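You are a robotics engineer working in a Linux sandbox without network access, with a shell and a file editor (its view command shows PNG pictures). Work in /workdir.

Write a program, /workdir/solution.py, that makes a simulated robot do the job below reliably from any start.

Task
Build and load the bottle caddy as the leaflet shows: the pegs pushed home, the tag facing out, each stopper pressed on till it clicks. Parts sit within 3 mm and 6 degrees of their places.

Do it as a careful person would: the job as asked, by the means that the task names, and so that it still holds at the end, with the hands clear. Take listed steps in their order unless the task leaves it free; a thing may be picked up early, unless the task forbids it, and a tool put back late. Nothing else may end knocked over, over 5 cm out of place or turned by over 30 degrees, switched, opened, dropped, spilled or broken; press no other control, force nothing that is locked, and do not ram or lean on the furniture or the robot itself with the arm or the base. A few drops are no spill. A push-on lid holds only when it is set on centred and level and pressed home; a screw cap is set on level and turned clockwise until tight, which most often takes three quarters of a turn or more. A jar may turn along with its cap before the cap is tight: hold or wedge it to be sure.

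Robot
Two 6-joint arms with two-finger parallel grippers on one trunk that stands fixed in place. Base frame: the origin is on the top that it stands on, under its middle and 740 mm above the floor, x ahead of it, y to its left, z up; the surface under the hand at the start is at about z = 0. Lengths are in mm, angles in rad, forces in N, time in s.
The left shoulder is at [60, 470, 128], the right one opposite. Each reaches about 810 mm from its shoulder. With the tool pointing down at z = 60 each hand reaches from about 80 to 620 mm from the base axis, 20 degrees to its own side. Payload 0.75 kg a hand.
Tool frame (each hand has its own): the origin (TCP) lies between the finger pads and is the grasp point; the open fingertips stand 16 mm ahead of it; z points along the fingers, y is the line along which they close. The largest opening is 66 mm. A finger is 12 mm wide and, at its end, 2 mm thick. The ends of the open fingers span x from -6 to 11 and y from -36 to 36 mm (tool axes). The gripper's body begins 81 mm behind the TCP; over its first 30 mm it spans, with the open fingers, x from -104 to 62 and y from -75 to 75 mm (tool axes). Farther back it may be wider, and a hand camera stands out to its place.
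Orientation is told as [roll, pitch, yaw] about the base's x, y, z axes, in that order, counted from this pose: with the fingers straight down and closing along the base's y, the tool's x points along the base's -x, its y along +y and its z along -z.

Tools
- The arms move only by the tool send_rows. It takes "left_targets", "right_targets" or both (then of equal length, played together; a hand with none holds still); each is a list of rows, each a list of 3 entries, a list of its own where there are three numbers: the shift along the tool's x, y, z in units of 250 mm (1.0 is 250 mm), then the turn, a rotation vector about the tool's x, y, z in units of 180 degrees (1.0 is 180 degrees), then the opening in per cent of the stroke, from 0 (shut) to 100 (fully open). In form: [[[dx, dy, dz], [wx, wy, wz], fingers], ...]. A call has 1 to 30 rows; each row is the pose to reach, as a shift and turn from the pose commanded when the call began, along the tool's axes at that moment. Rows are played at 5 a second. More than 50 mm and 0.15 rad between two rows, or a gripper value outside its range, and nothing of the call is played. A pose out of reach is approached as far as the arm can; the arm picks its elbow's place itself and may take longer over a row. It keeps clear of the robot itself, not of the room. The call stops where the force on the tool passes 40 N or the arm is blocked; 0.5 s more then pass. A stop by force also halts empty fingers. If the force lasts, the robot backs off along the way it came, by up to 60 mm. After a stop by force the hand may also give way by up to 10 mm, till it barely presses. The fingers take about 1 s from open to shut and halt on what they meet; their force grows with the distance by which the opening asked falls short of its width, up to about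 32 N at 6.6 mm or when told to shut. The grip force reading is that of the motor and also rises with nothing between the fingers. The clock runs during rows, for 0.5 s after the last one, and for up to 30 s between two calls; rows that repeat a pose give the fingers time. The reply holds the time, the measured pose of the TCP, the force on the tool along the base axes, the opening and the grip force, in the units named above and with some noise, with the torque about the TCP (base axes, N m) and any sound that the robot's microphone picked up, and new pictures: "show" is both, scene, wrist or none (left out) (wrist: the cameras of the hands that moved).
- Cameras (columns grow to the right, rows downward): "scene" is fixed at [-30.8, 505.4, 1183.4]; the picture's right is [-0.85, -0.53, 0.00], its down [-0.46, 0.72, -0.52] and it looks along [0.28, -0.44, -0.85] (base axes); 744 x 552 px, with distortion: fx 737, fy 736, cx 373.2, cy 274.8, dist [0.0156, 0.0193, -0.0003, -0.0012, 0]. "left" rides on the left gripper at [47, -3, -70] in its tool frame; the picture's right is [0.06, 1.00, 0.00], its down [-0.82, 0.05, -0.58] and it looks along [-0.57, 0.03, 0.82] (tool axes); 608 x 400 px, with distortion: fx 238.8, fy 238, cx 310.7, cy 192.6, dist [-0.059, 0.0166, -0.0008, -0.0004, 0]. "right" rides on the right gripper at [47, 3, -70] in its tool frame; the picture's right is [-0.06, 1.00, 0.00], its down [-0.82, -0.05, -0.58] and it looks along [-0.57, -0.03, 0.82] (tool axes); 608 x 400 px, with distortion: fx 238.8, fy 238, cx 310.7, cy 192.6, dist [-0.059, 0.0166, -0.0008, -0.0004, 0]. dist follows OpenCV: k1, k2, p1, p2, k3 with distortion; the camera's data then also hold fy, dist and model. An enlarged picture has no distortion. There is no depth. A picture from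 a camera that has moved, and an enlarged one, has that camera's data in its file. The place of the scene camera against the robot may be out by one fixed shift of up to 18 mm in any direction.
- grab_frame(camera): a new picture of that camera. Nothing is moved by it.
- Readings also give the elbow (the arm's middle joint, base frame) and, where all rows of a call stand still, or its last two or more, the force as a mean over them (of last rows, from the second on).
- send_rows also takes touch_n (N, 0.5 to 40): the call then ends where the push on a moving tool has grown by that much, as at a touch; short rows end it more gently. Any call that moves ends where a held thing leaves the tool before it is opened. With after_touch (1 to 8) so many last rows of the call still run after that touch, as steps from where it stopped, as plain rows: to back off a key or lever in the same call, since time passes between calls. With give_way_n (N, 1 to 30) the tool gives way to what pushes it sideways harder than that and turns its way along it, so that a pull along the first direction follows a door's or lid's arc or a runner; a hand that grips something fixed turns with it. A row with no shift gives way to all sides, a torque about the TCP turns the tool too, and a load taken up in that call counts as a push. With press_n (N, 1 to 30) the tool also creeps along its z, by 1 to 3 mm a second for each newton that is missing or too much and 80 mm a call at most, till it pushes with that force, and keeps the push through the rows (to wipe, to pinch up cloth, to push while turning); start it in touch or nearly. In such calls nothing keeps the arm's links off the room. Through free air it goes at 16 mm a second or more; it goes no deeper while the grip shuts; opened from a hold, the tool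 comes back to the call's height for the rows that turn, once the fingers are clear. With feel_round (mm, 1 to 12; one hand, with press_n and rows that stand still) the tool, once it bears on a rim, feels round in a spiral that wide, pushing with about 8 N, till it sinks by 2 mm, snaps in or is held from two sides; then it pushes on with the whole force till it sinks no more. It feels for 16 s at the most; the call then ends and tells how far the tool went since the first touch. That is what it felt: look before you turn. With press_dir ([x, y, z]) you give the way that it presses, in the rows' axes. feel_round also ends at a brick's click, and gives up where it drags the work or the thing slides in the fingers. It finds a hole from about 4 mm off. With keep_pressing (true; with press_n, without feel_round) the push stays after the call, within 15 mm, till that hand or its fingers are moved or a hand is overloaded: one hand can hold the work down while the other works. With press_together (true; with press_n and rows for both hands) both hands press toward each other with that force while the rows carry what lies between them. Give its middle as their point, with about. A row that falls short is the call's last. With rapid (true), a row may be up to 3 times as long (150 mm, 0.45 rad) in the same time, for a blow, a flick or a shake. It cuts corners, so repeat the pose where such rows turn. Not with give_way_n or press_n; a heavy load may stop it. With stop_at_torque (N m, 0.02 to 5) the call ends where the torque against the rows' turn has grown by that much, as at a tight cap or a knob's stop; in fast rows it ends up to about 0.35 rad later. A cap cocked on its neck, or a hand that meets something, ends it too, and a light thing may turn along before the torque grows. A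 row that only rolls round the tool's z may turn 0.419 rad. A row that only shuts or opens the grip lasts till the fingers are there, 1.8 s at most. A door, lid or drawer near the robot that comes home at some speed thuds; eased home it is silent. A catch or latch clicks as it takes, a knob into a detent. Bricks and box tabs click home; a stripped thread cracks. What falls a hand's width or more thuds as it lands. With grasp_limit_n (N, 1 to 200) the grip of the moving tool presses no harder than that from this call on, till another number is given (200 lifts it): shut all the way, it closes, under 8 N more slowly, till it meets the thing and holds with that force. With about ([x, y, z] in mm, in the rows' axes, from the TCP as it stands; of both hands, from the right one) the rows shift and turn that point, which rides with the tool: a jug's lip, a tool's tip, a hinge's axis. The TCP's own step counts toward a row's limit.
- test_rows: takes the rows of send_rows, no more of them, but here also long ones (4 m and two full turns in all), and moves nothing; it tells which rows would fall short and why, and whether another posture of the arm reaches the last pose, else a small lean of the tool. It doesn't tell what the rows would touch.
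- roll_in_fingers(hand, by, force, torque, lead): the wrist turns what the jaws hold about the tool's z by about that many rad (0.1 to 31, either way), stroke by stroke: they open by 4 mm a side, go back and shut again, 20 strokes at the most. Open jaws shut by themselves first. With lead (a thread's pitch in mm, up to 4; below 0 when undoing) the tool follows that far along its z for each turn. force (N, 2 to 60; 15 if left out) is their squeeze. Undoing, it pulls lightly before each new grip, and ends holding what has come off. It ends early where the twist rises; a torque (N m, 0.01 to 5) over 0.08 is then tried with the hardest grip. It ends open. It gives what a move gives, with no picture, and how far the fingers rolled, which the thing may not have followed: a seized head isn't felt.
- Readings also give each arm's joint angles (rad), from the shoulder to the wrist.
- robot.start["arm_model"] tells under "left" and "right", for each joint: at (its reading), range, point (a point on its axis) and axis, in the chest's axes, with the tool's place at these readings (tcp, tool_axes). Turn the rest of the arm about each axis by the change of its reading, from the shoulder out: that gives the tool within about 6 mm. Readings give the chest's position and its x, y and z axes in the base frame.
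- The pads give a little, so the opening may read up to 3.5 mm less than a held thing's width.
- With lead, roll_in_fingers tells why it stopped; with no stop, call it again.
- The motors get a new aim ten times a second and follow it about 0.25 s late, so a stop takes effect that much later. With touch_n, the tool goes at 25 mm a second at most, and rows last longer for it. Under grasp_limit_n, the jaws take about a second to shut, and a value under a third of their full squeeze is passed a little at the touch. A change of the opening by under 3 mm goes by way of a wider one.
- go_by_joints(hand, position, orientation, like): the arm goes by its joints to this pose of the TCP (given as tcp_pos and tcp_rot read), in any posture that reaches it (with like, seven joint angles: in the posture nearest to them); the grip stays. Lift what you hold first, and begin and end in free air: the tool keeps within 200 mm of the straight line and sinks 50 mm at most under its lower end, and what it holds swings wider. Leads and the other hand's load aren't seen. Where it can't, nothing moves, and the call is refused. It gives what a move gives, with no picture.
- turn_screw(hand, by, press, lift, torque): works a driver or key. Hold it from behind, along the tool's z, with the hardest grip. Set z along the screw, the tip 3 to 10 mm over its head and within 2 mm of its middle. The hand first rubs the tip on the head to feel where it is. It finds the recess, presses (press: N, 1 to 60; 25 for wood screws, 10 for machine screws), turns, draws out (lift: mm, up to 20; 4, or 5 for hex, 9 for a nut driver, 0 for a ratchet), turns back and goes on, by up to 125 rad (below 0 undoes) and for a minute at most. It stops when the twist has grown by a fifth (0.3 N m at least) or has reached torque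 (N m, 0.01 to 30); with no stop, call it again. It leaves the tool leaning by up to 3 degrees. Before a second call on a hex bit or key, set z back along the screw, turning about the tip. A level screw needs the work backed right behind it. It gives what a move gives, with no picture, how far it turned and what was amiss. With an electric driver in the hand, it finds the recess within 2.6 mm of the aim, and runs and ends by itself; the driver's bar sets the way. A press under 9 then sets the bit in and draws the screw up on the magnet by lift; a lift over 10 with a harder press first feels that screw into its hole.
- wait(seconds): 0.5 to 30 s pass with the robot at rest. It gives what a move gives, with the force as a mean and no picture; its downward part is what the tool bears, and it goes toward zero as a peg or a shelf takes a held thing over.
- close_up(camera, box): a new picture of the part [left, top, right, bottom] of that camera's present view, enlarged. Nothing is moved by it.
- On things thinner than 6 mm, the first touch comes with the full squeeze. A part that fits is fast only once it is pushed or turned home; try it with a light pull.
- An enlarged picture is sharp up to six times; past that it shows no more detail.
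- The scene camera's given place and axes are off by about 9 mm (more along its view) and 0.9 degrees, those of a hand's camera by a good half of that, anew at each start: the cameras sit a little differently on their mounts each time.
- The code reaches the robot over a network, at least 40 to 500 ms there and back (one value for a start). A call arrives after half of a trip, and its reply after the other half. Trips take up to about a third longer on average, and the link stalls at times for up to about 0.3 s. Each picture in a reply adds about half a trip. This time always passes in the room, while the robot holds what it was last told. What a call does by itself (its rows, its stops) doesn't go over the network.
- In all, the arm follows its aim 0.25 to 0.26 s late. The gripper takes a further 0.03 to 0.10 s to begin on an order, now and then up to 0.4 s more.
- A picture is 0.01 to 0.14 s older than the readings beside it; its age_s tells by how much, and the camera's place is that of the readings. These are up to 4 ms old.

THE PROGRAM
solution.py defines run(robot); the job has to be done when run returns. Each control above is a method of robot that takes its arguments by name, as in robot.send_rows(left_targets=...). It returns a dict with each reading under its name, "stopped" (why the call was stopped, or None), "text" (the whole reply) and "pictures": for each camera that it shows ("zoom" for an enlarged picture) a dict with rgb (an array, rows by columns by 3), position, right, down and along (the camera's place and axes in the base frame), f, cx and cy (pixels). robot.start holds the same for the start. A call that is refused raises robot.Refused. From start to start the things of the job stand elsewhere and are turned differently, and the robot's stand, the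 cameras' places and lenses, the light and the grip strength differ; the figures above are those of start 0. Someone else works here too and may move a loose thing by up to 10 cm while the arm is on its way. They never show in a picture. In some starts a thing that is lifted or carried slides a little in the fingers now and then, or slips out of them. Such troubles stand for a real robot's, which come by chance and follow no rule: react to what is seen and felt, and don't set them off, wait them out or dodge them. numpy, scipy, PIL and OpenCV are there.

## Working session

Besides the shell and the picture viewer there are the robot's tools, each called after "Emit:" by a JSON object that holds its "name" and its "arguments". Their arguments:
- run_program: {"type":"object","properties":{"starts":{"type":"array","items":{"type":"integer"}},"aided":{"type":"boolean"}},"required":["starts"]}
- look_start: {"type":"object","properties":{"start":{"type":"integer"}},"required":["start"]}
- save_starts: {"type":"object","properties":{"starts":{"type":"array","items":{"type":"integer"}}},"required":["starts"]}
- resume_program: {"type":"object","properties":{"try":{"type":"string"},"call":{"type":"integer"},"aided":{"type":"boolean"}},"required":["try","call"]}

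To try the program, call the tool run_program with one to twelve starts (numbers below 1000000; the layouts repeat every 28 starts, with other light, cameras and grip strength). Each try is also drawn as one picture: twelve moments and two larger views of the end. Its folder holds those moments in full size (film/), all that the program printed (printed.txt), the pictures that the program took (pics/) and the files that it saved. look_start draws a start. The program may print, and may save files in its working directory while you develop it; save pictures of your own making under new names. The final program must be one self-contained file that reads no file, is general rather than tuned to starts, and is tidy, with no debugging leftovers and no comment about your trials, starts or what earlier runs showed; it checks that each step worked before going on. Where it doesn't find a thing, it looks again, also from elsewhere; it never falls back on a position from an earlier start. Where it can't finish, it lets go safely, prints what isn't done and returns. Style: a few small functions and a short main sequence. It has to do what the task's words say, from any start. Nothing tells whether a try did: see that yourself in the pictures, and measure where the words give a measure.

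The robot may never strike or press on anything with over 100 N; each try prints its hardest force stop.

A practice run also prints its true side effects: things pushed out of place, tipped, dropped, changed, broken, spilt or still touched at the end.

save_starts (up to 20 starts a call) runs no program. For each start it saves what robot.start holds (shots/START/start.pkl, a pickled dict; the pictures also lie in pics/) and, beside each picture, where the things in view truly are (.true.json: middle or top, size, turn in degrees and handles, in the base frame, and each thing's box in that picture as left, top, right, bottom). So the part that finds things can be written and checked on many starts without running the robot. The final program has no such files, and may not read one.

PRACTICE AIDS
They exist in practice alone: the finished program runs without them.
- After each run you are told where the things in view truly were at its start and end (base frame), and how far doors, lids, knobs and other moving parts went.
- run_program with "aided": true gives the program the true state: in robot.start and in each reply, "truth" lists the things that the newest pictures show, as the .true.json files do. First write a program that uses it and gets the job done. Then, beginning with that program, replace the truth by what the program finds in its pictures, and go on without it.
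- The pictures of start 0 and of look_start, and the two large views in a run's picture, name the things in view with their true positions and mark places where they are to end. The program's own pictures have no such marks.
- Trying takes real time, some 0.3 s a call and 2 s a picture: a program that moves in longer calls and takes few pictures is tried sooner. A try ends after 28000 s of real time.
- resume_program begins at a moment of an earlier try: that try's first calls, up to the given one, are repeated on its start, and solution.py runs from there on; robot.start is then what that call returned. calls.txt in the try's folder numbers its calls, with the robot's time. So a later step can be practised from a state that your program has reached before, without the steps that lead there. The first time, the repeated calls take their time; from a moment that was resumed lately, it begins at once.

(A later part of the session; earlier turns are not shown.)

```bash
cd /workdir; cat src/d_kinematics.py src/f_arm.py
```

```text
# ---------------------------------------------------------------- the arms' geometry and free paths

UPPER_ARM, CRANK, FOREARM, HAND = np.hypot(300, 60), np.arctan2(60, 300), 300.0, 199.7
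LOWEST = np.array([-2.6, -1.3, 0.45, -2.6, 0.25, -2.95])
HIGHEST = np.array([2.6, 1.17, 2.9, 2.6, 2.13, 2.95])
STROKE = 66.0


def chain(joints):
    """The frames of the six joints and of the tool, seen from the shoulder, for one posture or many."""
    joints = np.asarray(joints, float)
    frame, frames = np.eye(4), []
    for k, (a, b, length, bend) in enumerate([(0, 1, 0, 0), (2, 0, UPPER_ARM, CRANK), (2, 0, FOREARM, -CRANK),
                                              (0, 1, 0, 0), (2, 0, 0, 0), (0, 1, HAND, 0)]):
        spin = np.tile(np.eye(4), joints.shape[:-1] + (1, 1))
        spin[..., a, a] = spin[..., b, b] = np.cos(joints[..., k] + bend)
        spin[..., b, a] = np.sin(joints[..., k] + bend)
        spin[..., a, b] = -spin[..., b, a]
        frames.append(frame @ spin)
        frame = frames[-1] @ shift(z=length)
    return frames + [frame]


def posture(tool):
    """Joint angles for one tool pose or many; a pose out of reach gives angles out of range."""
    wrist = tool[..., :3, 3] - HAND * tool[..., :3, 2]
    far = np.clip(norm(wrist, axis=-1), 20, UPPER_ARM + FOREARM - 1e-6)
    waist = np.arctan2(wrist[..., 1], wrist[..., 0])
    slope = np.arctan2(norm(wrist[..., :2], axis=-1), wrist[..., 2])
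    upper = slope - np.arccos((UPPER_ARM ** 2 + far ** 2 - FOREARM ** 2) / (2 * UPPER_ARM * far)) - CRANK
    lower = slope + np.arccos((FOREARM ** 2 + far ** 2 - UPPER_ARM ** 2) / (2 * FOREARM * far))
    joints = np.stack([waist, upper, lower - upper] + [0 * waist] * 3, -1)
    rest = np.swapaxes(chain(joints)[2], -1, -2)[..., :3, :3] @ tool[..., :3, :3]
    joints[..., 3] = np.arctan2(rest[..., 1, 2], rest[..., 0, 2])
    joints[..., 4] = np.arccos(np.clip(rest[..., 2, 2], -1, 1))
    joints[..., 5] = np.arctan2(rest[..., 2, 1], -rest[..., 2, 0])
    return joints


def joint_effects(joints, point):
    """Columns of the shift of a point and the turn of the tool for a turn of each joint."""
    frames = chain(joints)
    axes = np.array([frame[:3, k] for frame, k in zip(frames, (2, 1, 1, 2, 1, 2))])
    return np.c_[np.cross(axes, point - np.array(frames)[:6, :3, 3]), axes].T


def joint_room(joints):
    return np.minimum(joints - LOWEST, HIGHEST - joints).min(-1)


def foot_gap(joints):
    """About how far the hand is from where the robot stops it short of the arm's own foot."""
    guard = np.array([(3, 37, -20, 1), (3, -37, -20, 1), (-5, 31, -98, 1), (-5, -31, -98, 1)])
    x, y, z, _ = np.moveaxis(chain(joints)[6] @ guard.T, -2, 0)
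    return (norm([x, y, np.maximum(z + 88, 0)], axis=0) - (135, 135, 165, 165)).min(-1)


def hand_balls(opening):
    """Balls (x, y, z, radius) that cover the fingers, rail, cameras and wrist."""
    finger = [(0, 1, 14, 2), (6, 1, 14, 2), (-1, 3, 7, 3.5), (6, 3, 7, 3.5), (-3, 5, -1, 5), (7, 5, -1, 5),
              (-5, 8, -12, 7), (9, 8, -12, 7), (-8, 12, -26, 10), (11, 12, -26, 10),
              (-14, 18, -48, 16), (15, 18, -48, 16), (0, 20, -68, 20)]
    balls = [(x, side * (y + opening / 2), z, r) for x, y, z, r in finger for side in (1, -1)]
    balls += [(x, y, -93, 16) for x in (-18, 12) for y in (-62, -37, -12, 12, 37, 62)]
    balls += [(50, 0, -78, 17), (-86, 0, -117, 28), (-50, 0, -125, 24), (-10, 0, -120, 30),
              (0, 0, -155, 38), (0, 0, -200, 36)]
    return np.array(balls, float)


def shape_balls(shape):
    """Balls that roughly fill a shape that is carried."""
    balls = list(np.insert(shape.points[::len(shape.points) // 70 + 1], 3, 0.5, axis=1))
    if len(shape.profile):
        radii, heights = shape.profile[:, :2].T
        zs = np.linspace(heights[0] + radii[2], heights[-1] - radii[-2], 8)
        balls += [(0, 0, z, r) for z, r in zip(zs, np.interp(zs, heights, radii))]
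        balls += [(0.8 * radii[2] * np.cos(a), 0.8 * radii[2] * np.sin(a), heights[0] + radii[2] / 5, radii[2] / 4)
                  for a in np.arange(10) * np.pi / 5]
    return np.array(balls)


def gaps(thing, points):
    """Distance from points to a thing."""
    local = apply(inverse(thing.pose), points)
    shape = thing.shape
    outside = np.maximum(shape.bounds[0] - local, local - shape.bounds[1])
    gap = norm(np.maximum(outside, 0), axis=-1)
    near = gap < 80
    local = local[near]
    outside = np.maximum(shape.boxes[:, 0] - local[:, None], local[:, None] - shape.boxes[:, 1])
    parts = norm(np.maximum(outside, 0), axis=-1) + np.minimum(outside.max(-1), 0)
    if len(shape.profile):
        z = np.linspace(shape.profile[0, 1] + 0.3, shape.profile[-1, 1] - 0.3, 16)
        wide = norm(local[:, :2], axis=1)[:, None] - np.interp(z, shape.profile[:, 1], shape.profile[:, 0])
        parts = np.c_[parts, np.hypot(np.maximum(wide, 0), local[:, 2:] - z)]
    gap[near] = parts.min(1)
    return gap


# ---------------------------------------------------------------- an arm and its camera

FINGER_OUTLINE = np.array([(17.9, 23.9, -33.7), (8.1, 1.5, 16), (8.1, -0.1, 15.9), (-2, -0.1, 16), (-20.1, 4.95, -34)])
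FINGER_HULLS = [[(8.5, -0.5, 16.5), (8.5, 2, 16.5), (-2.5, -0.5, 16.5), (-27, 5, -50), (-27, 30, -50),
                 (22, 4, -45), (21, 30, -45)],
                [(x, y, z) for x, z in ((24, -40), (30, -44), (33, -52), (30, -68), (-27, -50), (-20, -70))
                 for y in (4, 31)]]
SLACK = np.array([3.5, 12, 4, 2.5, 2.5, 2.5]) / 1000
STIFFNESS = np.array([70, 280, 320, 90, 140, 30]) * 1000
STRIDE = np.array([34, 34, 26, 16, 16, 9])
PAD = shift(3, 0, 11)
DROOP = np.array([0, -15, -11, 0, 0, 0]) / 1000


def finger_points(points, width, side):
    return np.add(points, (0, width / 2, 0)) * (1, side, 1)


class Linkage(Frame):
    """The tool as seen from the shoulder; its errors are those of the joints' readings."""

    def __init__(self, parent):
        super().__init__(np.eye(4), parent)
        self.joints, self.offsets = np.zeros(6), np.zeros(6)

    def effects(self):
        return adjoint(self.parent.pose) @ joint_effects(self.joints + self.offsets, np.zeros(3))

    def correct(self, error):
        self.offsets = self.offsets + error
        self.local = chain(self.joints + self.offsets)[6]

    def spread(self, doubt, axes=None):
        return np.diag(doubt) * DEG


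class Arm(Frame):
    """One arm; its pose is that of the tool."""

    def __init__(self, robot, side, world):
        self.robot, self.side, self.world, self.partner = robot, side, world, None
        self.shoulder = shift(60, 470 if side == "left" else -470, 128)
        self.base = world.loosen(Frame(self.shoulder), (1, 1, 1.5, 0.25, 0.25, 0))
        super().__init__(np.eye(4), world.loosen(Linkage(self.base), (1, 0.5, 0.4, 2.2, 1.8, 2.2)))
        self.note(robot.start)
        self.aim, self.sense, self.sag = self.joints, np.zeros(6), np.zeros(6)
        self.opening, self.touching, self.anchored, self.failed_takes = STROKE, False, False, []
        self.lens = View(robot.start["pictures"][side])
        self.mount = inverse(self.read) @ self.lens.told
        self.camera = world.loosen(Frame(self.mount, self), (5, 4, 7, 0.5, 0.5, 0.5), self.pose @ self.mount)

    @property
    def joints(self):
        return self.parent.joints

    @property
    def load(self):
        return next((thing for thing in self.world.things if thing.parent is self), None)

    @property
    def halted(self):
        return bool(self.reply["stopped"]) or "out of reach" in self.reply["text"]

    def note(self, reply):
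        read = shift(*reply[self.side + "_tcp_pos"])
        read[:3, :3] = Rotation.from_euler("xyz", reply[self.side + "_tcp_rot"]).as_matrix() @ DOWN[:3, :3]
        self.reply, self.width = reply, reply[self.side + "_gripper_width"]
        self.note_pose(read)

    def note_pose(self, read):
        """Take a new reading; what was learnt of the arm's error at the old posture fades."""
        joints = posture(inverse(self.shoulder) @ read)
        keep = np.exp(-norm(joints - self.joints))
        self.read, self.parent.joints = read, joints
        self.parent.correct(0)
        self.local = from_twist(keep * to_twist(self.local))
        self.world.loosen(self, np.repeat([0.6, 0.22], 3) * np.sqrt(1 - keep ** 2), keep=keep)

    def call(self, control, **arguments):
        reply = control(**arguments)
        self.note(reply)
        self.partner.note(reply)
        self.world.heard += re.findall(r"\b(snap|pop)\b", reply["text"])
        return reply

    def view(self, picture):
        view = View(picture, self.camera).recalled()
        for hull, side in itertools.product(FINGER_HULLS, (1, -1)):
            corners = view.project(apply(self.pose, finger_points(hull, self.width, side)))
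            cv2.fillConvexPoly(view.free, cv2.convexHull(np.clip(corners, -3e4, 3e4).astype(np.int32)), 0)
        self.partner.mask(view)
        return view

    def mask(self, view):
        """Mark what this arm hides in another camera's view."""
        centres, radii = self.balls(self.joints)
        centres = centres - view.pose[:3, 3]
        rows, columns = view.free.shape
        rays = unit(view.rays(np.dstack(np.meshgrid(np.arange(2, columns, 4), np.arange(2, rows, 4)))))
        hidden = (rays @ centres.T > np.sqrt(abs((centres ** 2).sum(1) - (1.1 * radii + 3) ** 2))).any(2)
        view.free *= cv2.resize(1 - hidden.astype(np.uint8), (columns, rows), interpolation=cv2.INTER_NEAREST)

    def zoom(self, points, margin):
        """An enlarged view of the points with so many mm around them."""
        local = apply(inverse(self.camera.pose), points)
        flat = local[:, :2] / np.maximum(local[:, 2:], 20)
        pixels = self.lens.centre + self.lens.f * flat / (1 + 0.045 * (flat ** 2).sum(1, keepdims=True))
        size = np.array(self.lens.free.shape[::-1])
        low, high = np.clip([pixels.min(0), pixels.max(0)], 0, size)
        half = size / 2 * np.clip(((high - low + 2 * margin * self.lens.f / local[:, 2].mean()) / size).max(), 0.17, 1)
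        middle = np.clip((low + high) / 2, half, size - half)
        box = np.round(np.r_[middle - half, middle + half]).astype(int).tolist()
        return self.view(self.robot.close_up(camera=self.side, box=box)["pictures"]["zoom"])

    def finger_edges(self, view, fingers, others):
        line = np.concatenate([np.linspace(a, b, int(norm(b - a)) + 2, endpoint=False)
                               for a, b in zip(FINGER_OUTLINE, FINGER_OUTLINE[1:])])
        parts = []
        for side in (1, -1):
            points = apply(fingers.pose, finger_points(line, self.width, side))
            pixels = view.project(points)
            parts.append((points[:-1], pixels[:-1], unit(np.diff(pixels, axis=0)) @ [[0, side], [-side, 0]]))
        points, pixels, normals = (np.concatenate(column) for column in zip(*parts))
        keep = view.shows(pixels)
        return points[keep], pixels[keep], normals[keep], np.tile([0.4, 0, 0], (keep.sum(), 1))

    def find_fingers(self, pictures):
        """Learn how the camera sits on the hand from the dark outline that all these pictures share."""
        grey = np.percentile([picture["rgb"].max(2) for picture in pictures], 60, axis=0)
        view = self.view({**pictures[-1], "rgb": np.dstack([grey] * 3)})
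        fingers = Thing("fingers", None, np.eye(4), self)
        view.free[3:-3, 3:-3] = 1
        match = self.world.match(view, fingers, edges=self.finger_edges)
        if match.share > 0.6:
            self.world.learn(view, fingers, match)

    def postures(self, tools):
        return posture(inverse(self.base.pose) @ tools @ inverse(self.local)) - self.parent.offsets

    def balls(self, joints, opening=None, load=None):
        """Centres and radii of the balls that cover the arm and its load, a (shape, grip) pair."""
        frames = [self.base.pose @ frame for frame in chain(joints + self.parent.offsets)]
        links = [(frames[6], hand_balls(self.width if opening is None else opening)),
                 (frames[2], np.array([(0, 0, z, 38.0) for z in range(0, 280, 45)])),
                 (frames[1], np.array([(-z / 6, 0, z, 42.0) for z in range(170, 290, 55)]))]
        if load is not None:
            links.append((frames[6] @ load[1], shape_balls(load[0])))
        centres = [ball[:, :3] @ np.swapaxes(frame[..., :3, :3], -1, -2) + frame[..., None, :3, 3]
                   for frame, ball in links]
        return np.concatenate(centres, -2), np.concatenate([ball[:, 3] for _, ball in links])

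    def room(self, joints, opening=None, load=None, ignore=(), partner=True):
        """For each posture, the least gap between the arm and the things."""
        centres, radii = self.balls(joints, opening, load)
        gap = np.min([gaps(thing, centres) for thing in self.world.things
                      if thing.parent is not self and thing not in ignore], axis=0)
        if partner:
            theirs, sizes = self.partner.balls(self.partner.joints)
            gap = np.minimum(gap, (norm(centres[..., None, :] - theirs[12:], axis=-1) - sizes[12:]).min(-1) - 12)
        return np.minimum((gap - radii).min(-1), foot_gap(joints) + 12)

    def upright(self, path):
        """The path with the wrist bent so that the load doesn't tilt on the way, and how far it still swings out."""
        tools, load = chain(path)[6], self.load
        ups = (tools[:, :3, :3] @ unit(np.linspace(tools[0, 2, :3], tools[-1, 2, :3], len(path)))[..., None])[..., 0]
        wrists = tools @ shift(z=-HAND)
        tilts = unit(np.cross(ups, UP)) * np.arccos(np.clip(ups[:, 2:], -1, 1))
        wrists[:, :3, :3] = Rotation.from_rotvec(tilts).as_matrix() @ wrists[:, :3, :3]
        level = np.clip(posture(wrists @ shift(z=HAND)), np.minimum(LOWEST, path), np.maximum(HIGHEST, path))
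        lever = norm(apply(load.local, load.shape.bounds.mean(0)) - PAD[:3, 3])
        if lever < 40 or abs(np.diff(level, axis=0)).max() > 0.3:
            level = path
        return level, lever * norm((chain(level)[6] - wrists)[:, 2, :3], axis=1).max()

    def route(self, goal):
        """A path of postures to the goal that keeps clear of everything."""
        load = self.load and (self.load.shape, self.load.local)
        opening = max(self.width, self.opening)
        start_room, goal_room = self.room(np.array([self.joints, goal]), opening, load)

        def rated(vias):
            stops, swing = [self.joints, *vias, goal], 0
            path = np.concatenate([np.linspace(a, b, int(norm((b - a) * STRIDE)) + 2) for a, b in zip(stops, stops[1:])])
            if load:
                path, swing = self.upright(path)
                stops = path[::-2][::-1]
            wanted = np.minimum(start_room + 3 * norm((path - path[0]) * STRIDE, axis=1),
                                goal_room + 3 * norm((path - goal) * STRIDE, axis=1))
            lack = np.maximum(np.minimum(35, wanted - 3) - self.room(path, opening, load), 0)
            return lack.max() + lack.mean() + max(0, swing - 12) / 3, vias, [*stops[1:-1], goal]

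        best = rated([])
        for attempt in range(300):
            if best[0] < 1 + attempt / 50:
                break
            if attempt < 30 or attempt % 4 == 0 or not len(best[1]):
                vias = [self.raised(end, min(attempt / 20, 1.5)) for end in (self.joints, goal)]
                vias = vias if attempt % 3 else [np.mean(vias, axis=0)]
            else:
                change = CHANCE.normal(size=np.shape(best[1])) * CHANCE.uniform(0, 2.5, (len(best[1]), 1)) / STRIDE
                vias = np.clip(best[1] + change, LOWEST, HIGHEST)
            best = cheapest([best, rated(vias)])
        if best[0] > 22:
            raise Trouble(f"the {self.side} arm finds no free way")
        return best[2]

    @staticmethod
    def raised(joints, boldness):
        tool = chain(joints)[6]
        lifted = shift(z=max(0, CHANCE.uniform(70, 250 + 60 * boldness) - tool[2, 3])) @ tool
        for inward in np.arange(0, 0.7, 0.05):
            via = posture(shift(*-inward * tool[:2, 3]) @ lifted)
            if joint_room(via) > 0 and abs(via[5] - joints[5]) < 2:
                break
        return np.clip(via + boldness * CHANCE.normal(size=6) * 0.2, LOWEST, HIGHEST)

    def anchor(self):
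        """Make the robot's commanded pose equal to the aim that is kept here, as it is not after a halt."""
        tool = shift(z=9) @ self.read
        with suppress(self.robot.Refused):
            self.call(self.robot.go_by_joints, hand=self.side, position=tool[:3, 3].tolist(),
                      orientation=Rotation.from_matrix((tool @ DOWN)[:3, :3]).as_euler("xyz").tolist(),
                      like=list(self.reply[self.side + "_joint angles"]))
            self.aim, self.sense, self.anchored = posture(inverse(self.shoulder) @ tool), np.zeros(6), not self.halted

    def give_up_aim(self):
        self.aim, self.sense, self.anchored = self.joints, np.zeros(6), False

    def row(self, origin, aim):
        """Take on a new aim; the row that leads there in a call that began at the origin."""
        self.sense, self.aim = np.clip(self.sense + (aim - self.aim) / SLACK, -1, 1), aim
        twist = to_twist(inverse(chain(origin)[6]) @ chain(aim)[6])
        return [(twist[:3] / 250).tolist(), (twist[3:] / np.pi).tolist(), 100 * self.opening / STROKE]

    def play(self, stops, pace=1.0, rest=0, **options):
        """Send the aim through the postures; returns the reply."""
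        path, before = [], self.joints
        for a, b in zip([self.aim] + list(stops), stops):
            poses = chain(np.linspace(a, b, 9))[6]
            steps = np.array([to_twist(inverse(p) @ q) for p, q in zip(poses, poses[1:])])
            size = 8 * max(norm(steps[:, :3], axis=1).max() / 48, norm(steps[:, 3:], axis=1).max() / 0.145)
            path += list(np.linspace(a, b, int(size / pace) + 2)[1:])
        path += path[-1:] * rest
        while path:
            origin, rows = self.aim, []
            while path and len(rows) < 30 and (not rows or norm(rows[-1][1]) < 0.9):
                rows.append(self.row(origin, path.pop(0)))
            reply = self.call(self.robot.send_rows, **{self.side + "_targets": rows}, **options)
            if self.halted:
                self.give_up_aim()
                return reply
        if not self.touching:
            trust = min(1, 0.4 + 10 * norm(self.joints - before))
            self.sag = self.sag + trust * (self.aim - self.joints - SLACK * self.sense - self.sag)
        return reply

    def travel(self, tool, pace=1.0):
        """Go to a tool pose by a free way, and come to rest."""
        goal = self.postures(tool)
        if joint_room(goal) < -0.15:
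            raise Trouble(f"the {self.side} arm can't reach there")
        if not self.anchored:
            self.anchor()
        reply = self.play([stop + DROOP for stop in self.route(goal)], pace, rest=1)
        if abs(self.joints - goal).max() > 0.15:
            raise Trouble(f"the {self.side} arm was held up on its way: {reply['stopped']}")

    def glide(self, tool, speed=80, **options):
        """Go to a tool pose in a straight line, at so many mm a second."""
        twist = to_twist(inverse(self.pose) @ tool)
        count = int(5 * max(norm(twist[:3]), 200 * norm(twist[3:])) / speed) + 1
        self.follow([self.pose @ from_twist(twist * (k + 1) / count) for k in range(count)], **options)

    def follow(self, tools, **options):
        """Go through tool poses, five a second, making up for the joints' sag and slack."""
        line = self.postures(np.array([self.pose] + tools))
        if joint_room(line[1:]).min() < min(-0.12, joint_room(line[0])) or abs(np.diff(line, axis=0)).max() > 1:
            raise Trouble(f"the {self.side} arm can't reach there")
        sense, stops = self.sense, []
        for before, joints in zip(line, line[1:]):
            sense = np.clip(sense + (joints - before) / 0.003, -1, 1)
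            stops.append(joints + self.sag + SLACK * sense)
        if "out of reach" in self.play(stops, **options)["text"]:
            raise Trouble(f"the {self.side} arm falls short")

    @contextmanager
    def in_touch(self):
        """Keep the allowance for sag as it is, so that what the hand meets isn't taken for sag."""
        self.touching = True
        try:
            yield
        finally:
            self.touching = False

    def onward(self, tool, way, step, blocked=0.0):
        """The aim a step on along way and nearer to the line through a tool pose; a blocked step adds 3 N instead."""
        miss = (0.5 - 0.3 * blocked) * self.miss(tool, PAD[:3, 3])
        miss[:3] += way * (step * (1 - blocked) - miss[:3] @ way)
        effects = joint_effects(self.joints, apply(self.parent.local, PAD[:3, 3]))
        return self.aim + np.linalg.solve(effects, miss) + 3 * blocked * way @ effects[:3] / STIFFNESS

    def miss(self, tool, point):
        """The shift of a point, given in the tool's axes, and the turn that are left to reach a tool pose."""
        return np.r_[apply(tool, point) - apply(self.pose, point), to_twist(tool @ inverse(self.pose))[3:]]

    def settle(self, tool, allowed, axes=None, point=(0, 0, 0), tries=6):
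        """Nudge the arm till the point is within so many mm and degrees along the axes; the shoulder is spared."""
        axes = (tool if axes is None else axes)[:3, :3]
        scale = np.kron(np.eye(2), axes.T) / (allowed * np.repeat([1, DEG], 3))[:, None]
        for attempt in range(tries + 1):
            miss = scale @ self.miss(tool, point)
            if abs(miss).max() < 1 or attempt == tries:
                return abs(miss).max()
            effects = scale @ joint_effects(self.joints + self.parent.offsets, apply(self.parent.local, point))
            step = np.linalg.solve(effects.T @ effects + np.diag([15, 120, 20, 40, 40, 15]) ** 2, effects.T @ miss)
            sense = np.clip(self.sense + step / 0.002, -1, 1)
            self.play([self.aim + 0.8 * step + SLACK * (sense - self.sense)])

    def open(self, width, **options):
        self.opening = float(np.clip(width, 0, STROKE))
        return self.play([self.aim], **options)
```

```bash
cd /workdir; cat src/g_look.py src/h_find.py src/j_handle.py
```

```text
# ---------------------------------------------------------------- choosing where to look from and how to grip

SIGHT_LINE = shift(47, 0, -70) @ turn(y=-10 * DEG)
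HOVER = 70.0


def aiming(eye, spot, roll):
    """The tool pose that shows a spot in the part of the picture which the fingers leave free."""
    along = unit(np.subtract(spot, eye))
    lean = turn(*unit(np.cross(-UP, along)) * np.arccos(-along[2]))
    return shift(*eye) @ lean @ turn(z=roll) @ DOWN @ inverse(SIGHT_LINE)


def park(arm):
    home = arm.shoulder @ shift(230, 0, 200) @ DOWN
    if norm((home - arm.pose)[:3, 3]) > 50:
        arm.travel(home)


def strain(arm, tools, opening=None, ignore=(), partner=False, least=2.0):
    """How awkward each tool pose is; without end if it is out of reach or too near to something."""
    joints = arm.postures(tools)
    spare = joint_room(joints)
    cost = np.full(spare.shape, np.inf)
    if (spare > 0).any():
        room = arm.room(joints[spare > 0], opening, ignore=ignore, partner=partner) - least
        cost[spare > 0] = np.where(room > 0, np.exp(-abs(room) / 6) + np.exp(-spare[spare > 0] / 0.2), np.inf)
    tried = sum(np.exp(-norm((joints - failed) * STRIDE, axis=-1) / 8) for failed in arm.failed_takes)
    return cost + 0.8 * tried + 4 / (1 + np.exp(foot_gap(joints) / 5))


def view_from_aside(arm, points, wanted=None, distance=300, steepness=0.25):
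    """Bring the camera to where it sees the points freely, if possible along one of the wanted directions."""
    spot = np.mean(points, axis=0)
    ways = unit(CHANCE.normal(size=(900, 3)))
    ways = ways[ways[:, 2] > steepness]
    eyes = spot + ways * distance * CHANCE.uniform(0.85, 1.3, (len(ways), 1))
    rolls = np.arctan2(-ways[:, 1], -ways[:, 0]) + CHANCE.normal(size=len(ways)) * ways[:, 2] ** 4 * 2
    tools = np.array([aiming(eye, spot, roll) for eye, roll in zip(eyes, rolls)])
    cost = strain(arm, tools, partner=True, least=25) + 0.15 * norm(arm.postures(tools) - arm.joints, axis=1)
    if wanted is not None:
        cost += 6 * (1 - (ways @ np.transpose(wanted)).max(1))
    centres, radii = arm.partner.balls(arm.partner.joints)
    best = np.argsort(cost)[:30]
    for k in best:
        rays = points - eyes[k]
        nearest = eyes[k] + np.clip((centres - eyes[k]) @ rays.T / (rays ** 2).sum(1), 0, 1)[..., None] * rays
        hidden = (norm(nearest - centres[:, None], axis=2) < radii[:, None] + 3).any(0)
        for thing in arm.world.things:
            if gaps(thing, points).min() > 3:
                hidden |= thing.shape.cast(apply(inverse(thing.pose), eyes[k]), rays @ thing.pose[:3, :3])[0] < 1
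        cost[k] += 8 * hidden.mean()
    if not np.isfinite(cost.min()):
        raise Trouble(f"the {arm.side} camera can't get a view")
    arm.travel(tools[best[np.argmin(cost[best])]])
    if arm.opening < STROKE and not arm.load:
        arm.open(STROKE)


def survey(arm):
    """Pictures of the arm's half of the table from high above."""
    side, pictures = np.sign(arm.shoulder[1, 3]), []
    for eye, spot, roll in (((300, 470, 410), (300, 500), -90), ((320, 330, 410), (320, 320), -90),
                            ((280, 230, 420), (280, 150), -90), ((280, 130, 410), (290, 0), -90),
                            ((170, 150, 410), (140, 150), 0), ((200, 260, 430), (320, 170), 0),
                            ((290, 130, 420), (500, 190), 10)):
        tool = aiming(np.multiply(eye, (1, side, 1)), (spot[0], side * spot[1], 0), side * roll * DEG)
        pictures.append(arm.play([arm.postures(tool)], rest=2, show="wrist")["pictures"][arm.side])
    park(arm)
    return pictures


# ---------------------------------------------------------------- finding things by their colours

TINTS = np.array([[(-25, -12, -5), (14, 12, 5)], [(-20, 42, -20), (35, 95, -4)], [(-50, 68, -45), (5, 150, -16)],
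                  [(-48, 38, -3), (5, 90, 10)], [(-48, 17, -6), (-5, 38, 3)], [(-40, 35, 13), (20, 120, 60)],
                  [(-18, 30, -60), (35, 140, -14)], [(-7, 17, -10), (40, 53, 2)], [(-48, 38, -3), (-8, 85, 10)],
                  [(-48, 20, -50), (-5, 45, -7)], [(-32, 48, -20), (30, 100, -4)]]) / 100
ROOM_COLOURS = [colour for colour in range(len(COLOURS)) if colour not in BOTTLES]
WAYS = np.array([(turn(z=2.4 * k) @ turn(y=np.arccos(1 - (k + 0.5) / 60)))[:3, 2] for k in range(120)])
LYING = turn(y=np.pi / 2)
TURNED = np.array([turn(z=2.4 * k) for k in range(60)])
RESTS = {PEG: TURNED @ shift(z=9) @ LYING, LEAFLET_FOOT: [turn(z=yaw * DEG) for yaw in range(-102, -77, 4)],
         **dict.fromkeys(STOPPERS.values(), TURNED @ (20 * [np.eye(4), shift(z=28) @ DOWN, shift(z=14) @ LYING]))}
SPOTTED = (5, 5, 0.2, 0.1, 0.1, 6)


def within_table(spots, margin=0):
    return (abs(spots[..., 0] - 305) < 375 - margin) & (abs(spots[..., 1]) < 600 - margin)


def covered(view, pixels):
    blank = np.zeros_like(view.free)
    return cv2.fillConvexPoly(blank, cv2.convexHull(pixels.astype(np.int32)), 1) if len(pixels) else blank


def colour_votes(view):
    """How each pixel speaks for a thing that would show each colour there; the table's blue is the standard."""
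    tints = tint(view.soft)
    spots = view.at_height(np.dstack(np.indices(view.free.shape)[::-1]), 0)
    near = within_table(spots) & (view.free > 0)
    table = tints[near] if near.any() else tints[0]
    tints = (tints - np.median(table[table[:, 1] <= np.percentile(table[:, 1], 35)], axis=0))[:, :, None]
    fits = ((tints > TINTS[:, 0]) & (tints < TINTS[:, 1])).all(3)
    blue = np.argwhere(ndimage.binary_opening(fits[..., TABLE] & near, iterations=3))
    votes = fits.astype(np.int8) * 2 - fits[..., TABLE, None] - ~ndimage.maximum_filter(fits, (5, 5, 1))
    votes[..., TABLE] = -4 * ~fits[..., TABLE]
    votes[..., ROOM_COLOURS] *= (covered(view, blue[:, ::-1]) | within_table(spots, 100))[..., None] > 0
    return votes * (view.free[..., None] > 0)


def unexplained(view, known):
    """A view's colour votes without those that known things account for."""
    if view.votes is None:
        view.votes = colour_votes(view)
    votes = view.votes.copy()
    for thing in known:
        points = apply(thing.pose, thing.shape.edges(np.zeros(3))[0])
        pixels = view.project(points[apply(inverse(view.pose), points)[:, 2] > 20])
        rows, columns = np.nonzero(cv2.dilate(covered(view, pixels), np.ones((5, 5))))
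        own = (view.votes[rows, columns][:, thing.shape.colours] > 0).any(1)
        votes[rows[own], columns[own]] = votes[rows, columns, TABLE] = 0
        votes[rows, columns] += votes[rows, columns] == -1
    return votes


class Sketch:
    """A thing with what is on it, as points of its colours and of the table round it, seen from all sides."""

    def __init__(self, family):
        corners = apply(inverse(family[0].pose), np.concatenate([thing.corners for thing in family]))
        self.middle, self.sizes = (corners.min(0) + corners.max(0)) / 2, np.ptp(corners, axis=0)
        self.power = 1 if family[0].shape is LEAFLET_FOOT else 3
        self.points, self.colours = (np.array(column) for column in zip(*(self.from_side(family, way) for way in WAYS)))

    def from_side(self, family, way):
        across, pose, cell = unit(np.cross(way, UP)), family[0].pose, norm(self.sizes) / 30 + 0.2
        grid = (np.indices((37, 37)).reshape(2, -1).T - 18) * cell
        eye, rays = self.middle + 500 * way, grid @ [across, np.cross(way, across)] - 500 * way
        depth, colours = cast_things(family, apply(pose, eye), rays @ pose[:3, :3].T)
        off, nearest = ndimage.distance_transform_edt(np.isinf(depth).reshape(37, 37), return_indices=True)
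        points = eye + rays * depth.reshape(37, 37)[tuple(nearest)].reshape(-1, 1)
        shares = np.isfinite(depth) / np.sqrt(np.bincount(colours)[colours])
        picks = np.r_[np.searchsorted(np.cumsum(shares), np.linspace(0.004, 0.996, 120) * shares.sum()),
                      CHANCE.choice(np.flatnonzero(abs(off - 1.6 - 3 / cell) < 0.7), 40)]
        return points[picks], colours[picks]

    def scores(self, view, votes, poses):
        """For each pose, the mean vote of the pixels that the points fall on."""
        seen = inverse(view.pose) @ poses
        spin, origin = seen[:, :3, :3], seen[:, None, :3, 3]
        sides = ((-origin @ spin - self.middle)[:, 0] @ WAYS.T).argmax(1)
        local = self.points[sides] @ np.swapaxes(spin, 1, 2) + origin
        pixels = view.centre + 0.5 + view.f * local[..., :2] / np.maximum(local[..., 2:], 1e-3)
        pixels = np.clip(pixels, 0, np.array(view.free.shape[::-1]) - 1).astype(int)
        return votes[pixels[..., 1], pixels[..., 0], self.colours[sides]].sum(1) / 240

    def climb(self, polls, poses):
        """The pose near one of these that suits the views' votes best, and how well it does."""
        for scale in (1, 0.8, 0.6, 0.4, 0.3, 0.15, 0):
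            merits = sum(np.maximum(self.scores(view, votes, poses), -0.4) ** self.power for view, votes in polls)
            poses = np.resize(poses[np.argsort(-merits)[:20]], (300, 4, 4))
            steps = CHANCE.normal(size=(len(poses), 3)) * scale * (np.arange(len(poses)) > 0)[:, None]
            middles = poses[:, :2, :3] @ self.middle + poses[:, :2, 3] + steps[:, :2] * np.median(self.sizes) / 7
            poses[:, :3, :3] = Rotation.from_rotvec(steps[:, 2:] * min(0.16, 25 / norm(self.sizes)) * UP).as_matrix() @ poses[:, :3, :3]
            poses[:, :2, 3] = middles - poses[:, :2, :3] @ self.middle
        return poses[0], merits.max()

    def seeds(self, view, votes, rests, known):
        """Poses on the table, not behind known things, that put the thing over pixels of its colours."""
        pixels = [np.argwhere(votes[..., colour] > 0)[:, ::-1] for colour in np.unique(self.colours)]
        pixels = np.concatenate([CHANCE.permutation(found)[:400] for found in pixels])
        spots = view.at_height(pixels, CHANCE.uniform(0, 2 * apply(rests[0], self.middle)[2], (len(pixels), 1)))
        spots = spots[within_table(spots) & (view.cast(pixels, known)[0] > apply(inverse(view.pose), spots)[:, 2] + 15)]
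        return np.array([shift(*(spot - apply(rest, self.middle))[:2]) @ rest
                         for spot, rest in zip(spots, itertools.cycle(rests))])


def find(world, views, family):
    """Look in the views for a thing with what is on it, and enter it in the world; tells whether it was found."""
    thing, sketch = family[0], Sketch(family)
    known = [other for other in world.things if other not in (world.room, *family)]
    polls = [(view, unexplained(view.recalled(), known)) for view in views]
    seeds = [sketch.seeds(view, votes, RESTS.get(thing.shape, TURNED), known) for view, votes in polls]
    guesses = [sketch.climb([poll], poses)[0] for poll, poses in zip(polls, seeds) if len(poses)]
    pose, merit = sketch.climb(polls, np.array(guesses)) if guesses else (None, 0)
    if merit < 0.15:
        return False
    world.place(thing, pose, SPOTTED)
    world.things += [part for part in family if part not in world.things]
    scores = np.array([sketch.scores(view, votes, pose[None])[0] for view, votes in polls])
    for k, part in itertools.product(np.argsort(-scores)[:(scores > 0.1).sum()], family):
        world.observe(views[k].recalled(), part)
    return True


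def kit(world):
    """The things to look for, the large ones first, each with what is on it."""
    stand, foot = Thing("stand", STAND, np.eye(4)), Thing("leaflet", LEAFLET_FOOT, np.eye(4))
    boards = [world.loosen(Thing(name, shape, shift(0, y, 8), stand), (1.5, 0.7, 0.2, 1.5, 0.2, 0.5))
              for name, shape, y in (("handle", HANDLE, 50), ("divider", DIVIDER, -5), ("tag", TAG, -55))]
    small = (2 * [("green bottle", BOTTLES[GREEN]), ("brown bottle", BOTTLES[BROWN])] + [("block", STRIP)]
             + 2 * [("peg", PEG)] + 2 * [("white stopper", STOPPERS[WHITE])] + 2 * [("yellow stopper", STOPPERS[YELLOW])])
    return [[stand] + boards, [Thing("caddy", CADDY, np.eye(4))],
            [foot, Thing("leaflet", LEAFLET, turn(x=-28 * DEG), foot)],
            *([Thing(name, shape, np.eye(4))] for name, shape in small)]


def face_holder(world, views, caddy, former):
    """Of the caddy's four turns, take the one that best suits its outline and the brass of the tag's holder."""
    def merit(pose):
        caddy.local, total = pose, 5 * pose[:3, 0] @ former[:3, 0]
        for view in views:
            pixels = view.recalled().project(apply(pose, CADDY.points[CADDY.points[:, 1] < -78]))
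            pixels = np.round(pixels[view.shows(pixels)]).astype(int)
            columns, rows = pixels[view.cast(pixels, world.things)[1] == BRASS].T
            total += ((view.votes[rows, columns, BRASS] > 0) - 0.05).sum() + 30 * world.match(view, caddy).share
        return total

    world.place(caddy, max([caddy.local @ turn(z=k * np.pi / 2) for k in range(4)], key=merit), SPOTTED)


def overhead_view(arms):
    """A picture of the fixed camera, without what the arms hide."""
    world, view = arms[0].world, View(arms[0].robot.grab_frame(camera="scene")["pictures"]["scene"])
    view.camera = world.overhead = world.overhead or world.loosen(Frame(view.told), (12, 12, 18, 1, 1, 1))
    for arm in arms:
        arm.mask(view.recalled())
    return view


def search(arms, views, family, tries=6):
    """Find a thing, looking again where the views so far show least, and first near where it was."""
    world, thing, former = arms[0].world, family[0], family[0].pose
    for attempt in range(tries + 1):
        found = find(world, views, family)
        if found and thing.shape is CADDY:
            face_holder(world, views, thing, former)
        for arm in arms:
            arm.note(arm.reply)
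        if found or attempt == tries:
            return found
        spots = CHANCE.uniform((0, -540, 5), (610, 540, 5), (600, 3))
        others = [other for other in world.things if other not in (world.room, *family)]
        spots = spots[np.min([gaps(other, spots) for other in others], axis=0) > 12]
        seen = norm(spots - former[:3, 3], axis=1) / 60 * (thing in world.things)
        for view in views:
            rays = spots - view.pose[:3, 3]
            in_sight = view.shows(view.project(spots)) & (cast_things(others, view.pose[:3, 3], rays)[0] > 1)
            seen += in_sight * 2 * view.f / norm(rays, axis=1)
        arm = min(arms, key=lambda arm: norm(arm.shoulder[:3, 3] - spots[seen.argmin()]))
        with suppress(Trouble):
            park(arm.partner)
            view_from_aside(arm, spots[seen.argmin(), None], [UP], 420, 0.8)
        views.append(arm.view(arm.robot.grab_frame(camera=arm.side)["pictures"][arm.side]))


def look_for(arm, thing):
    """Find a thing that isn't where it was."""
    arms, thing = [arm, arm.partner], thing.parent or thing
    views = [overhead_view(arms), arm.view(arm.robot.grab_frame(camera=arm.side)["pictures"][arm.side])]
    if not search(arms, views, arm.world.family(thing)):
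        raise Lost(f"the {thing.name} can't be found")


def check_table(arms):
    """Look for each thing in whose place the fixed camera sees the bare table."""
    world, view = arms[0].world, overhead_view(arms)
    bare = colour_votes(view)[..., RED] == -2
    for thing in world.all(CADDY, STAND, STRIP, PEG, *BOTTLES.values(), *STOPPERS.values()):
        points = apply(thing.pose, thing.shape.edges(np.zeros(3))[0])
        pixels = view.project(points - 4 * unit(points - thing.middle))
        columns, rows = np.round(pixels[view.shows(pixels)]).astype(int).T
        if thing.parent is None and bare[rows, columns].sum() > (0.6 if thing.shape is PEG else 0.3) * len(points):
            look_for(min(arms, key=lambda arm: norm(arm.pose[:3, 3] - thing.middle)), thing)


def take_stock(arms):
    """Look the table over, find everything on it, and learn the errors of arms and cameras on the way."""
    world, views = arms[0].world, []
    for arm in arms:
        pictures = survey(arm)
        arm.find_fingers(pictures)
        views += [arm.view(picture) for picture in pictures]
        arm.note(arm.reply)
    views.append(overhead_view(arms))
    families = kit(world)
    doubts = world.cover.copy()
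    for family in families:
        needed = family[0].shape not in (STRIP, LEAFLET_FOOT)
        if not search(arms, views, family, 8 if needed else 1) and needed:
            raise Lost(f"a {family[0].name} can't be found")
    world.cover = np.pad(doubts, (0, len(world.cover) - len(doubts)))
    things = [thing for family in families for thing in family if thing in world.things]
    for thing in things:
        world.loosen(thing, 0 if thing.parent else SPOTTED)
    for view, thing in itertools.product(views[3:] + views[:3], things):
        world.observe(view.recalled(), thing)
    for arm in arms:
        arm.note(arm.reply)
    world.room.local = shift(max(640, *(thing.corners[:, 0].max() + 50 * (thing.shape in KINDS) for thing in things)))


# ---------------------------------------------------------------- taking, watching, pressing and letting go

CREPT, SLID, SWUNG = (1, 0.3, 1, 0.6, 1.5, 0.4), (5, 0.5, 5, 2, 7, 1), (14, 1, 14, 4, 22, 2)
GRIPPED, SEATED = (1.2, 0.8, 1.2, 1, 1, 1), (0.5, 0.5, 0.2, 0.2, 0.2, 0.3)
ROUND = range(0, 360, 30)


def grips_at(spots, leans, yaws=(0,), frame=np.eye(4)):
    """Costs and tool poses that bring the pads to these (x, z) spots, at leans and yaws in degrees."""
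    grips = [((min(abs(lean), 180 - lean) / 35) ** 2,
              frame @ turn(z=yaw * DEG) @ shift(x, 0, z) @ turn(y=lean * DEG) @ turn(z=flip))
             for (x, z), lean, yaw, flip in itertools.product(spots, leans, yaws, (0, np.pi))]
    return np.array([cost for cost, _ in grips]), np.array([grip for _, grip in grips]) @ DOWN @ inverse(PAD)


def in_sight(arm, thing):
    """Measure a thing that stands on the table, in the stand or in the caddy; tells whether it was seen."""
    world, view = arm.world, arm.zoom(thing.corners, 20)
    if thing.parent:
        seen = world.observe(view, thing.parent, 0, NUDGED, SHOVED)
        if thing.parent.shape is CADDY:
            return world.observe(view, thing) or seen
        world.loosen(thing, RATTLED, thing.pose)
    return world.observe(view, thing, 0, NUDGED, SHOVED)


def look_at(arm, thing):
    if not in_sight(arm, thing):
        look_for(arm, thing)
        raise Trouble(f"the {thing.name} was not where it had been")


def take(arm, thing, grip, width, lift):
    """Look at the thing from close by, grip it and lift it."""
    park(arm.partner)
    arm.failed_takes.append(arm.postures(thing.pose @ grip))
    arm.travel(thing.pose @ grip @ shift(z=-HOVER))
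    arm.open(width + 44)
    look_at(arm, thing)
    arm.glide(thing.pose @ grip @ shift(z=-34), 60)
    if not in_sight(arm, thing):
        arm.glide(thing.pose @ grip @ shift(z=-HOVER), 60)
        look_at(arm, thing)
    arm.opening = width + 18
    arm.glide(thing.pose @ grip @ shift(z=-30), 40)
    arm.glide(thing.pose @ grip, 30)
    with arm.in_touch():
        arm.settle(thing.pose @ grip, (1.6, 1.2, 1.6, 1.2, 2, 1.2), tries=3)
        if arm.open(0)["stopped"] or not -3 < arm.width - width < 2.5 + 10 * abs(grip[2, 1]):
            arm.open(width + 18)
            arm.glide(arm.pose @ shift(z=-HOVER), 60)
            raise Trouble(f"the fingers missed the {thing.name}")
    arm.failed_takes.pop()
    held = inverse(arm.pose) @ thing.pose
    arm.world.place(thing, shift(y=-(held @ grip)[1, 3]) @ held, GRIPPED, arm, arm.pose @ PAD)
    if lift:
        arm.glide(shift(z=lift) @ arm.pose, 40)
        check_load(arm, arm.zoom(thing.corners, 8))


def check_load(holder, view):
    """Learn from a view how the held thing sits in the fingers; tells whether it was seen."""
    return holder.world.observe(view, holder.load, CREPT, SLID, SWUNG, axes=holder.pose @ PAD)


def watch(holder, caddy, points, margin=25, both=False, bottle=None):
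    """Measure the held thing against the caddy, or a bottle in it, with the other hand's camera or with both."""
    thing, world, place_seen, thing_seen = holder.load, holder.world, False, False
    if holder.width < 1:
        raise Trouble(f"the {thing.name} has slipped out")
    for arm in (holder.partner, holder):
        if both or not (place_seen and thing_seen):
            view = arm.zoom(points, margin)
            place_seen |= world.observe(view, caddy, *([0] if place_seen else [NUDGED, SHOVED]))
            place_seen |= bool(bottle) and world.observe(view, bottle, (0.7, 0.7, 0, 0, 0, 0))
            thing_seen |= world.observe(view, thing) if thing_seen else check_load(holder, view)
    if not (place_seen and thing_seen):
        raise Trouble(f"the {thing.name} isn't seen at the caddy")


def let_go(arm, parent=None, gap=10):
    """Open the fingers a little; the thing then belongs to the parent."""
    thing = arm.load
    local = thing.pose if parent is None else inverse(parent.pose) @ thing.pose
    with arm.in_touch():
        arm.open(arm.width + gap, rest=3)
    arm.world.place(thing, local, (1.5, 1.5, 1.5, 1, 1, 2), parent)


def best_poke(arm, spot, way, partner=False):
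    """The cost, arm and tool pose with which the shut fingertips best press along way on a spot."""
    _, grips = grips_at([(0, 0)], range(0, 61, 15), ROUND, shift(*spot))
    grips = grips @ shift(z=-5)
    aligned = grips[:, :3, 2] @ way
    costs = 4 * (1 - aligned) + sum(strain(arm, shift(*-out * way) @ grips, 4, (), partner, 0) for out in (9, 45))
    costs[(aligned < -0.3) | (joint_room(arm.postures(shift(*25 * way) @ grips)) < -0.1)] = np.inf
    return costs.min(), arm, grips[costs.argmin()]


def fingertips_to(arm, caddy, tool, way):
    """Bring the shut fingertips close before a tool pose, which like way is given in the caddy's frame."""
    arm.opening = 4
    arm.travel(caddy.pose @ shift(*-45 * way) @ tool)
    arm.world.observe(arm.zoom(caddy.corners, 20), caddy, 0, NUDGED)
    arm.glide(caddy.pose @ shift(*-10 * way) @ tool, 35)
    arm.settle(caddy.pose @ shift(*-8 * way) @ tool, (1.5, 1.5, 2, 3, 3, 3), point=PAD[:3, 3], tries=3)


def move_together(aims, rows):
    """Move the aims of one arm or both in one call, and rest."""
    targets = {arm.side + "_targets": [arm.row(origin, aim) for origin in [arm.aim]
                                       for aim in [*np.linspace(origin, goal, rows + 1)[1:], goal, goal]]
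               for arm, goal in aims.items()}
    first = next(iter(aims))
    first.call(first.robot.send_rows, **targets)
    for arm in aims if first.halted else ():
        arm.give_up_aim()


def push(pushes, most, beyond=7):
    """Each arm presses along its way to beyond a tool pose, or till a click or so many newtons; then it eases."""
    def way_left():
        return np.array([arm.miss(tool, PAD[:3, 3])[:3] @ way for arm, tool, way in pushes])

    first, heard = pushes[0][0], len(pushes[0][0].world.heard)
    left, blocked = [way_left()] * 3, np.zeros(len(pushes))
    for count in range(25):
        move_together({arm: arm.onward(tool, way, 3, share) for (arm, tool, way), share in zip(pushes, blocked)}, 1)
        left.append(way_left())
        blocked = np.clip(1 - (left[-2] - left[-1]) / 2, 0, 1)
        force = np.mean([-way @ arm.reply.get(arm.side + "_mean force", -40 * way) for arm, _, way in pushes])
        stalled = count > 3 and (left[-3] - left[-1]).sum() < 1.5
        clicked = first.world.heard[heard:][-1:] == ["snap"]
        if clicked or first.halted or force > most + 6 * (not stalled) or left[-1].mean() < -beyond:
            break
    move_together({arm: arm.postures(shift(*way) @ arm.pose) + arm.sag for arm, _, way in pushes}, 5)
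```

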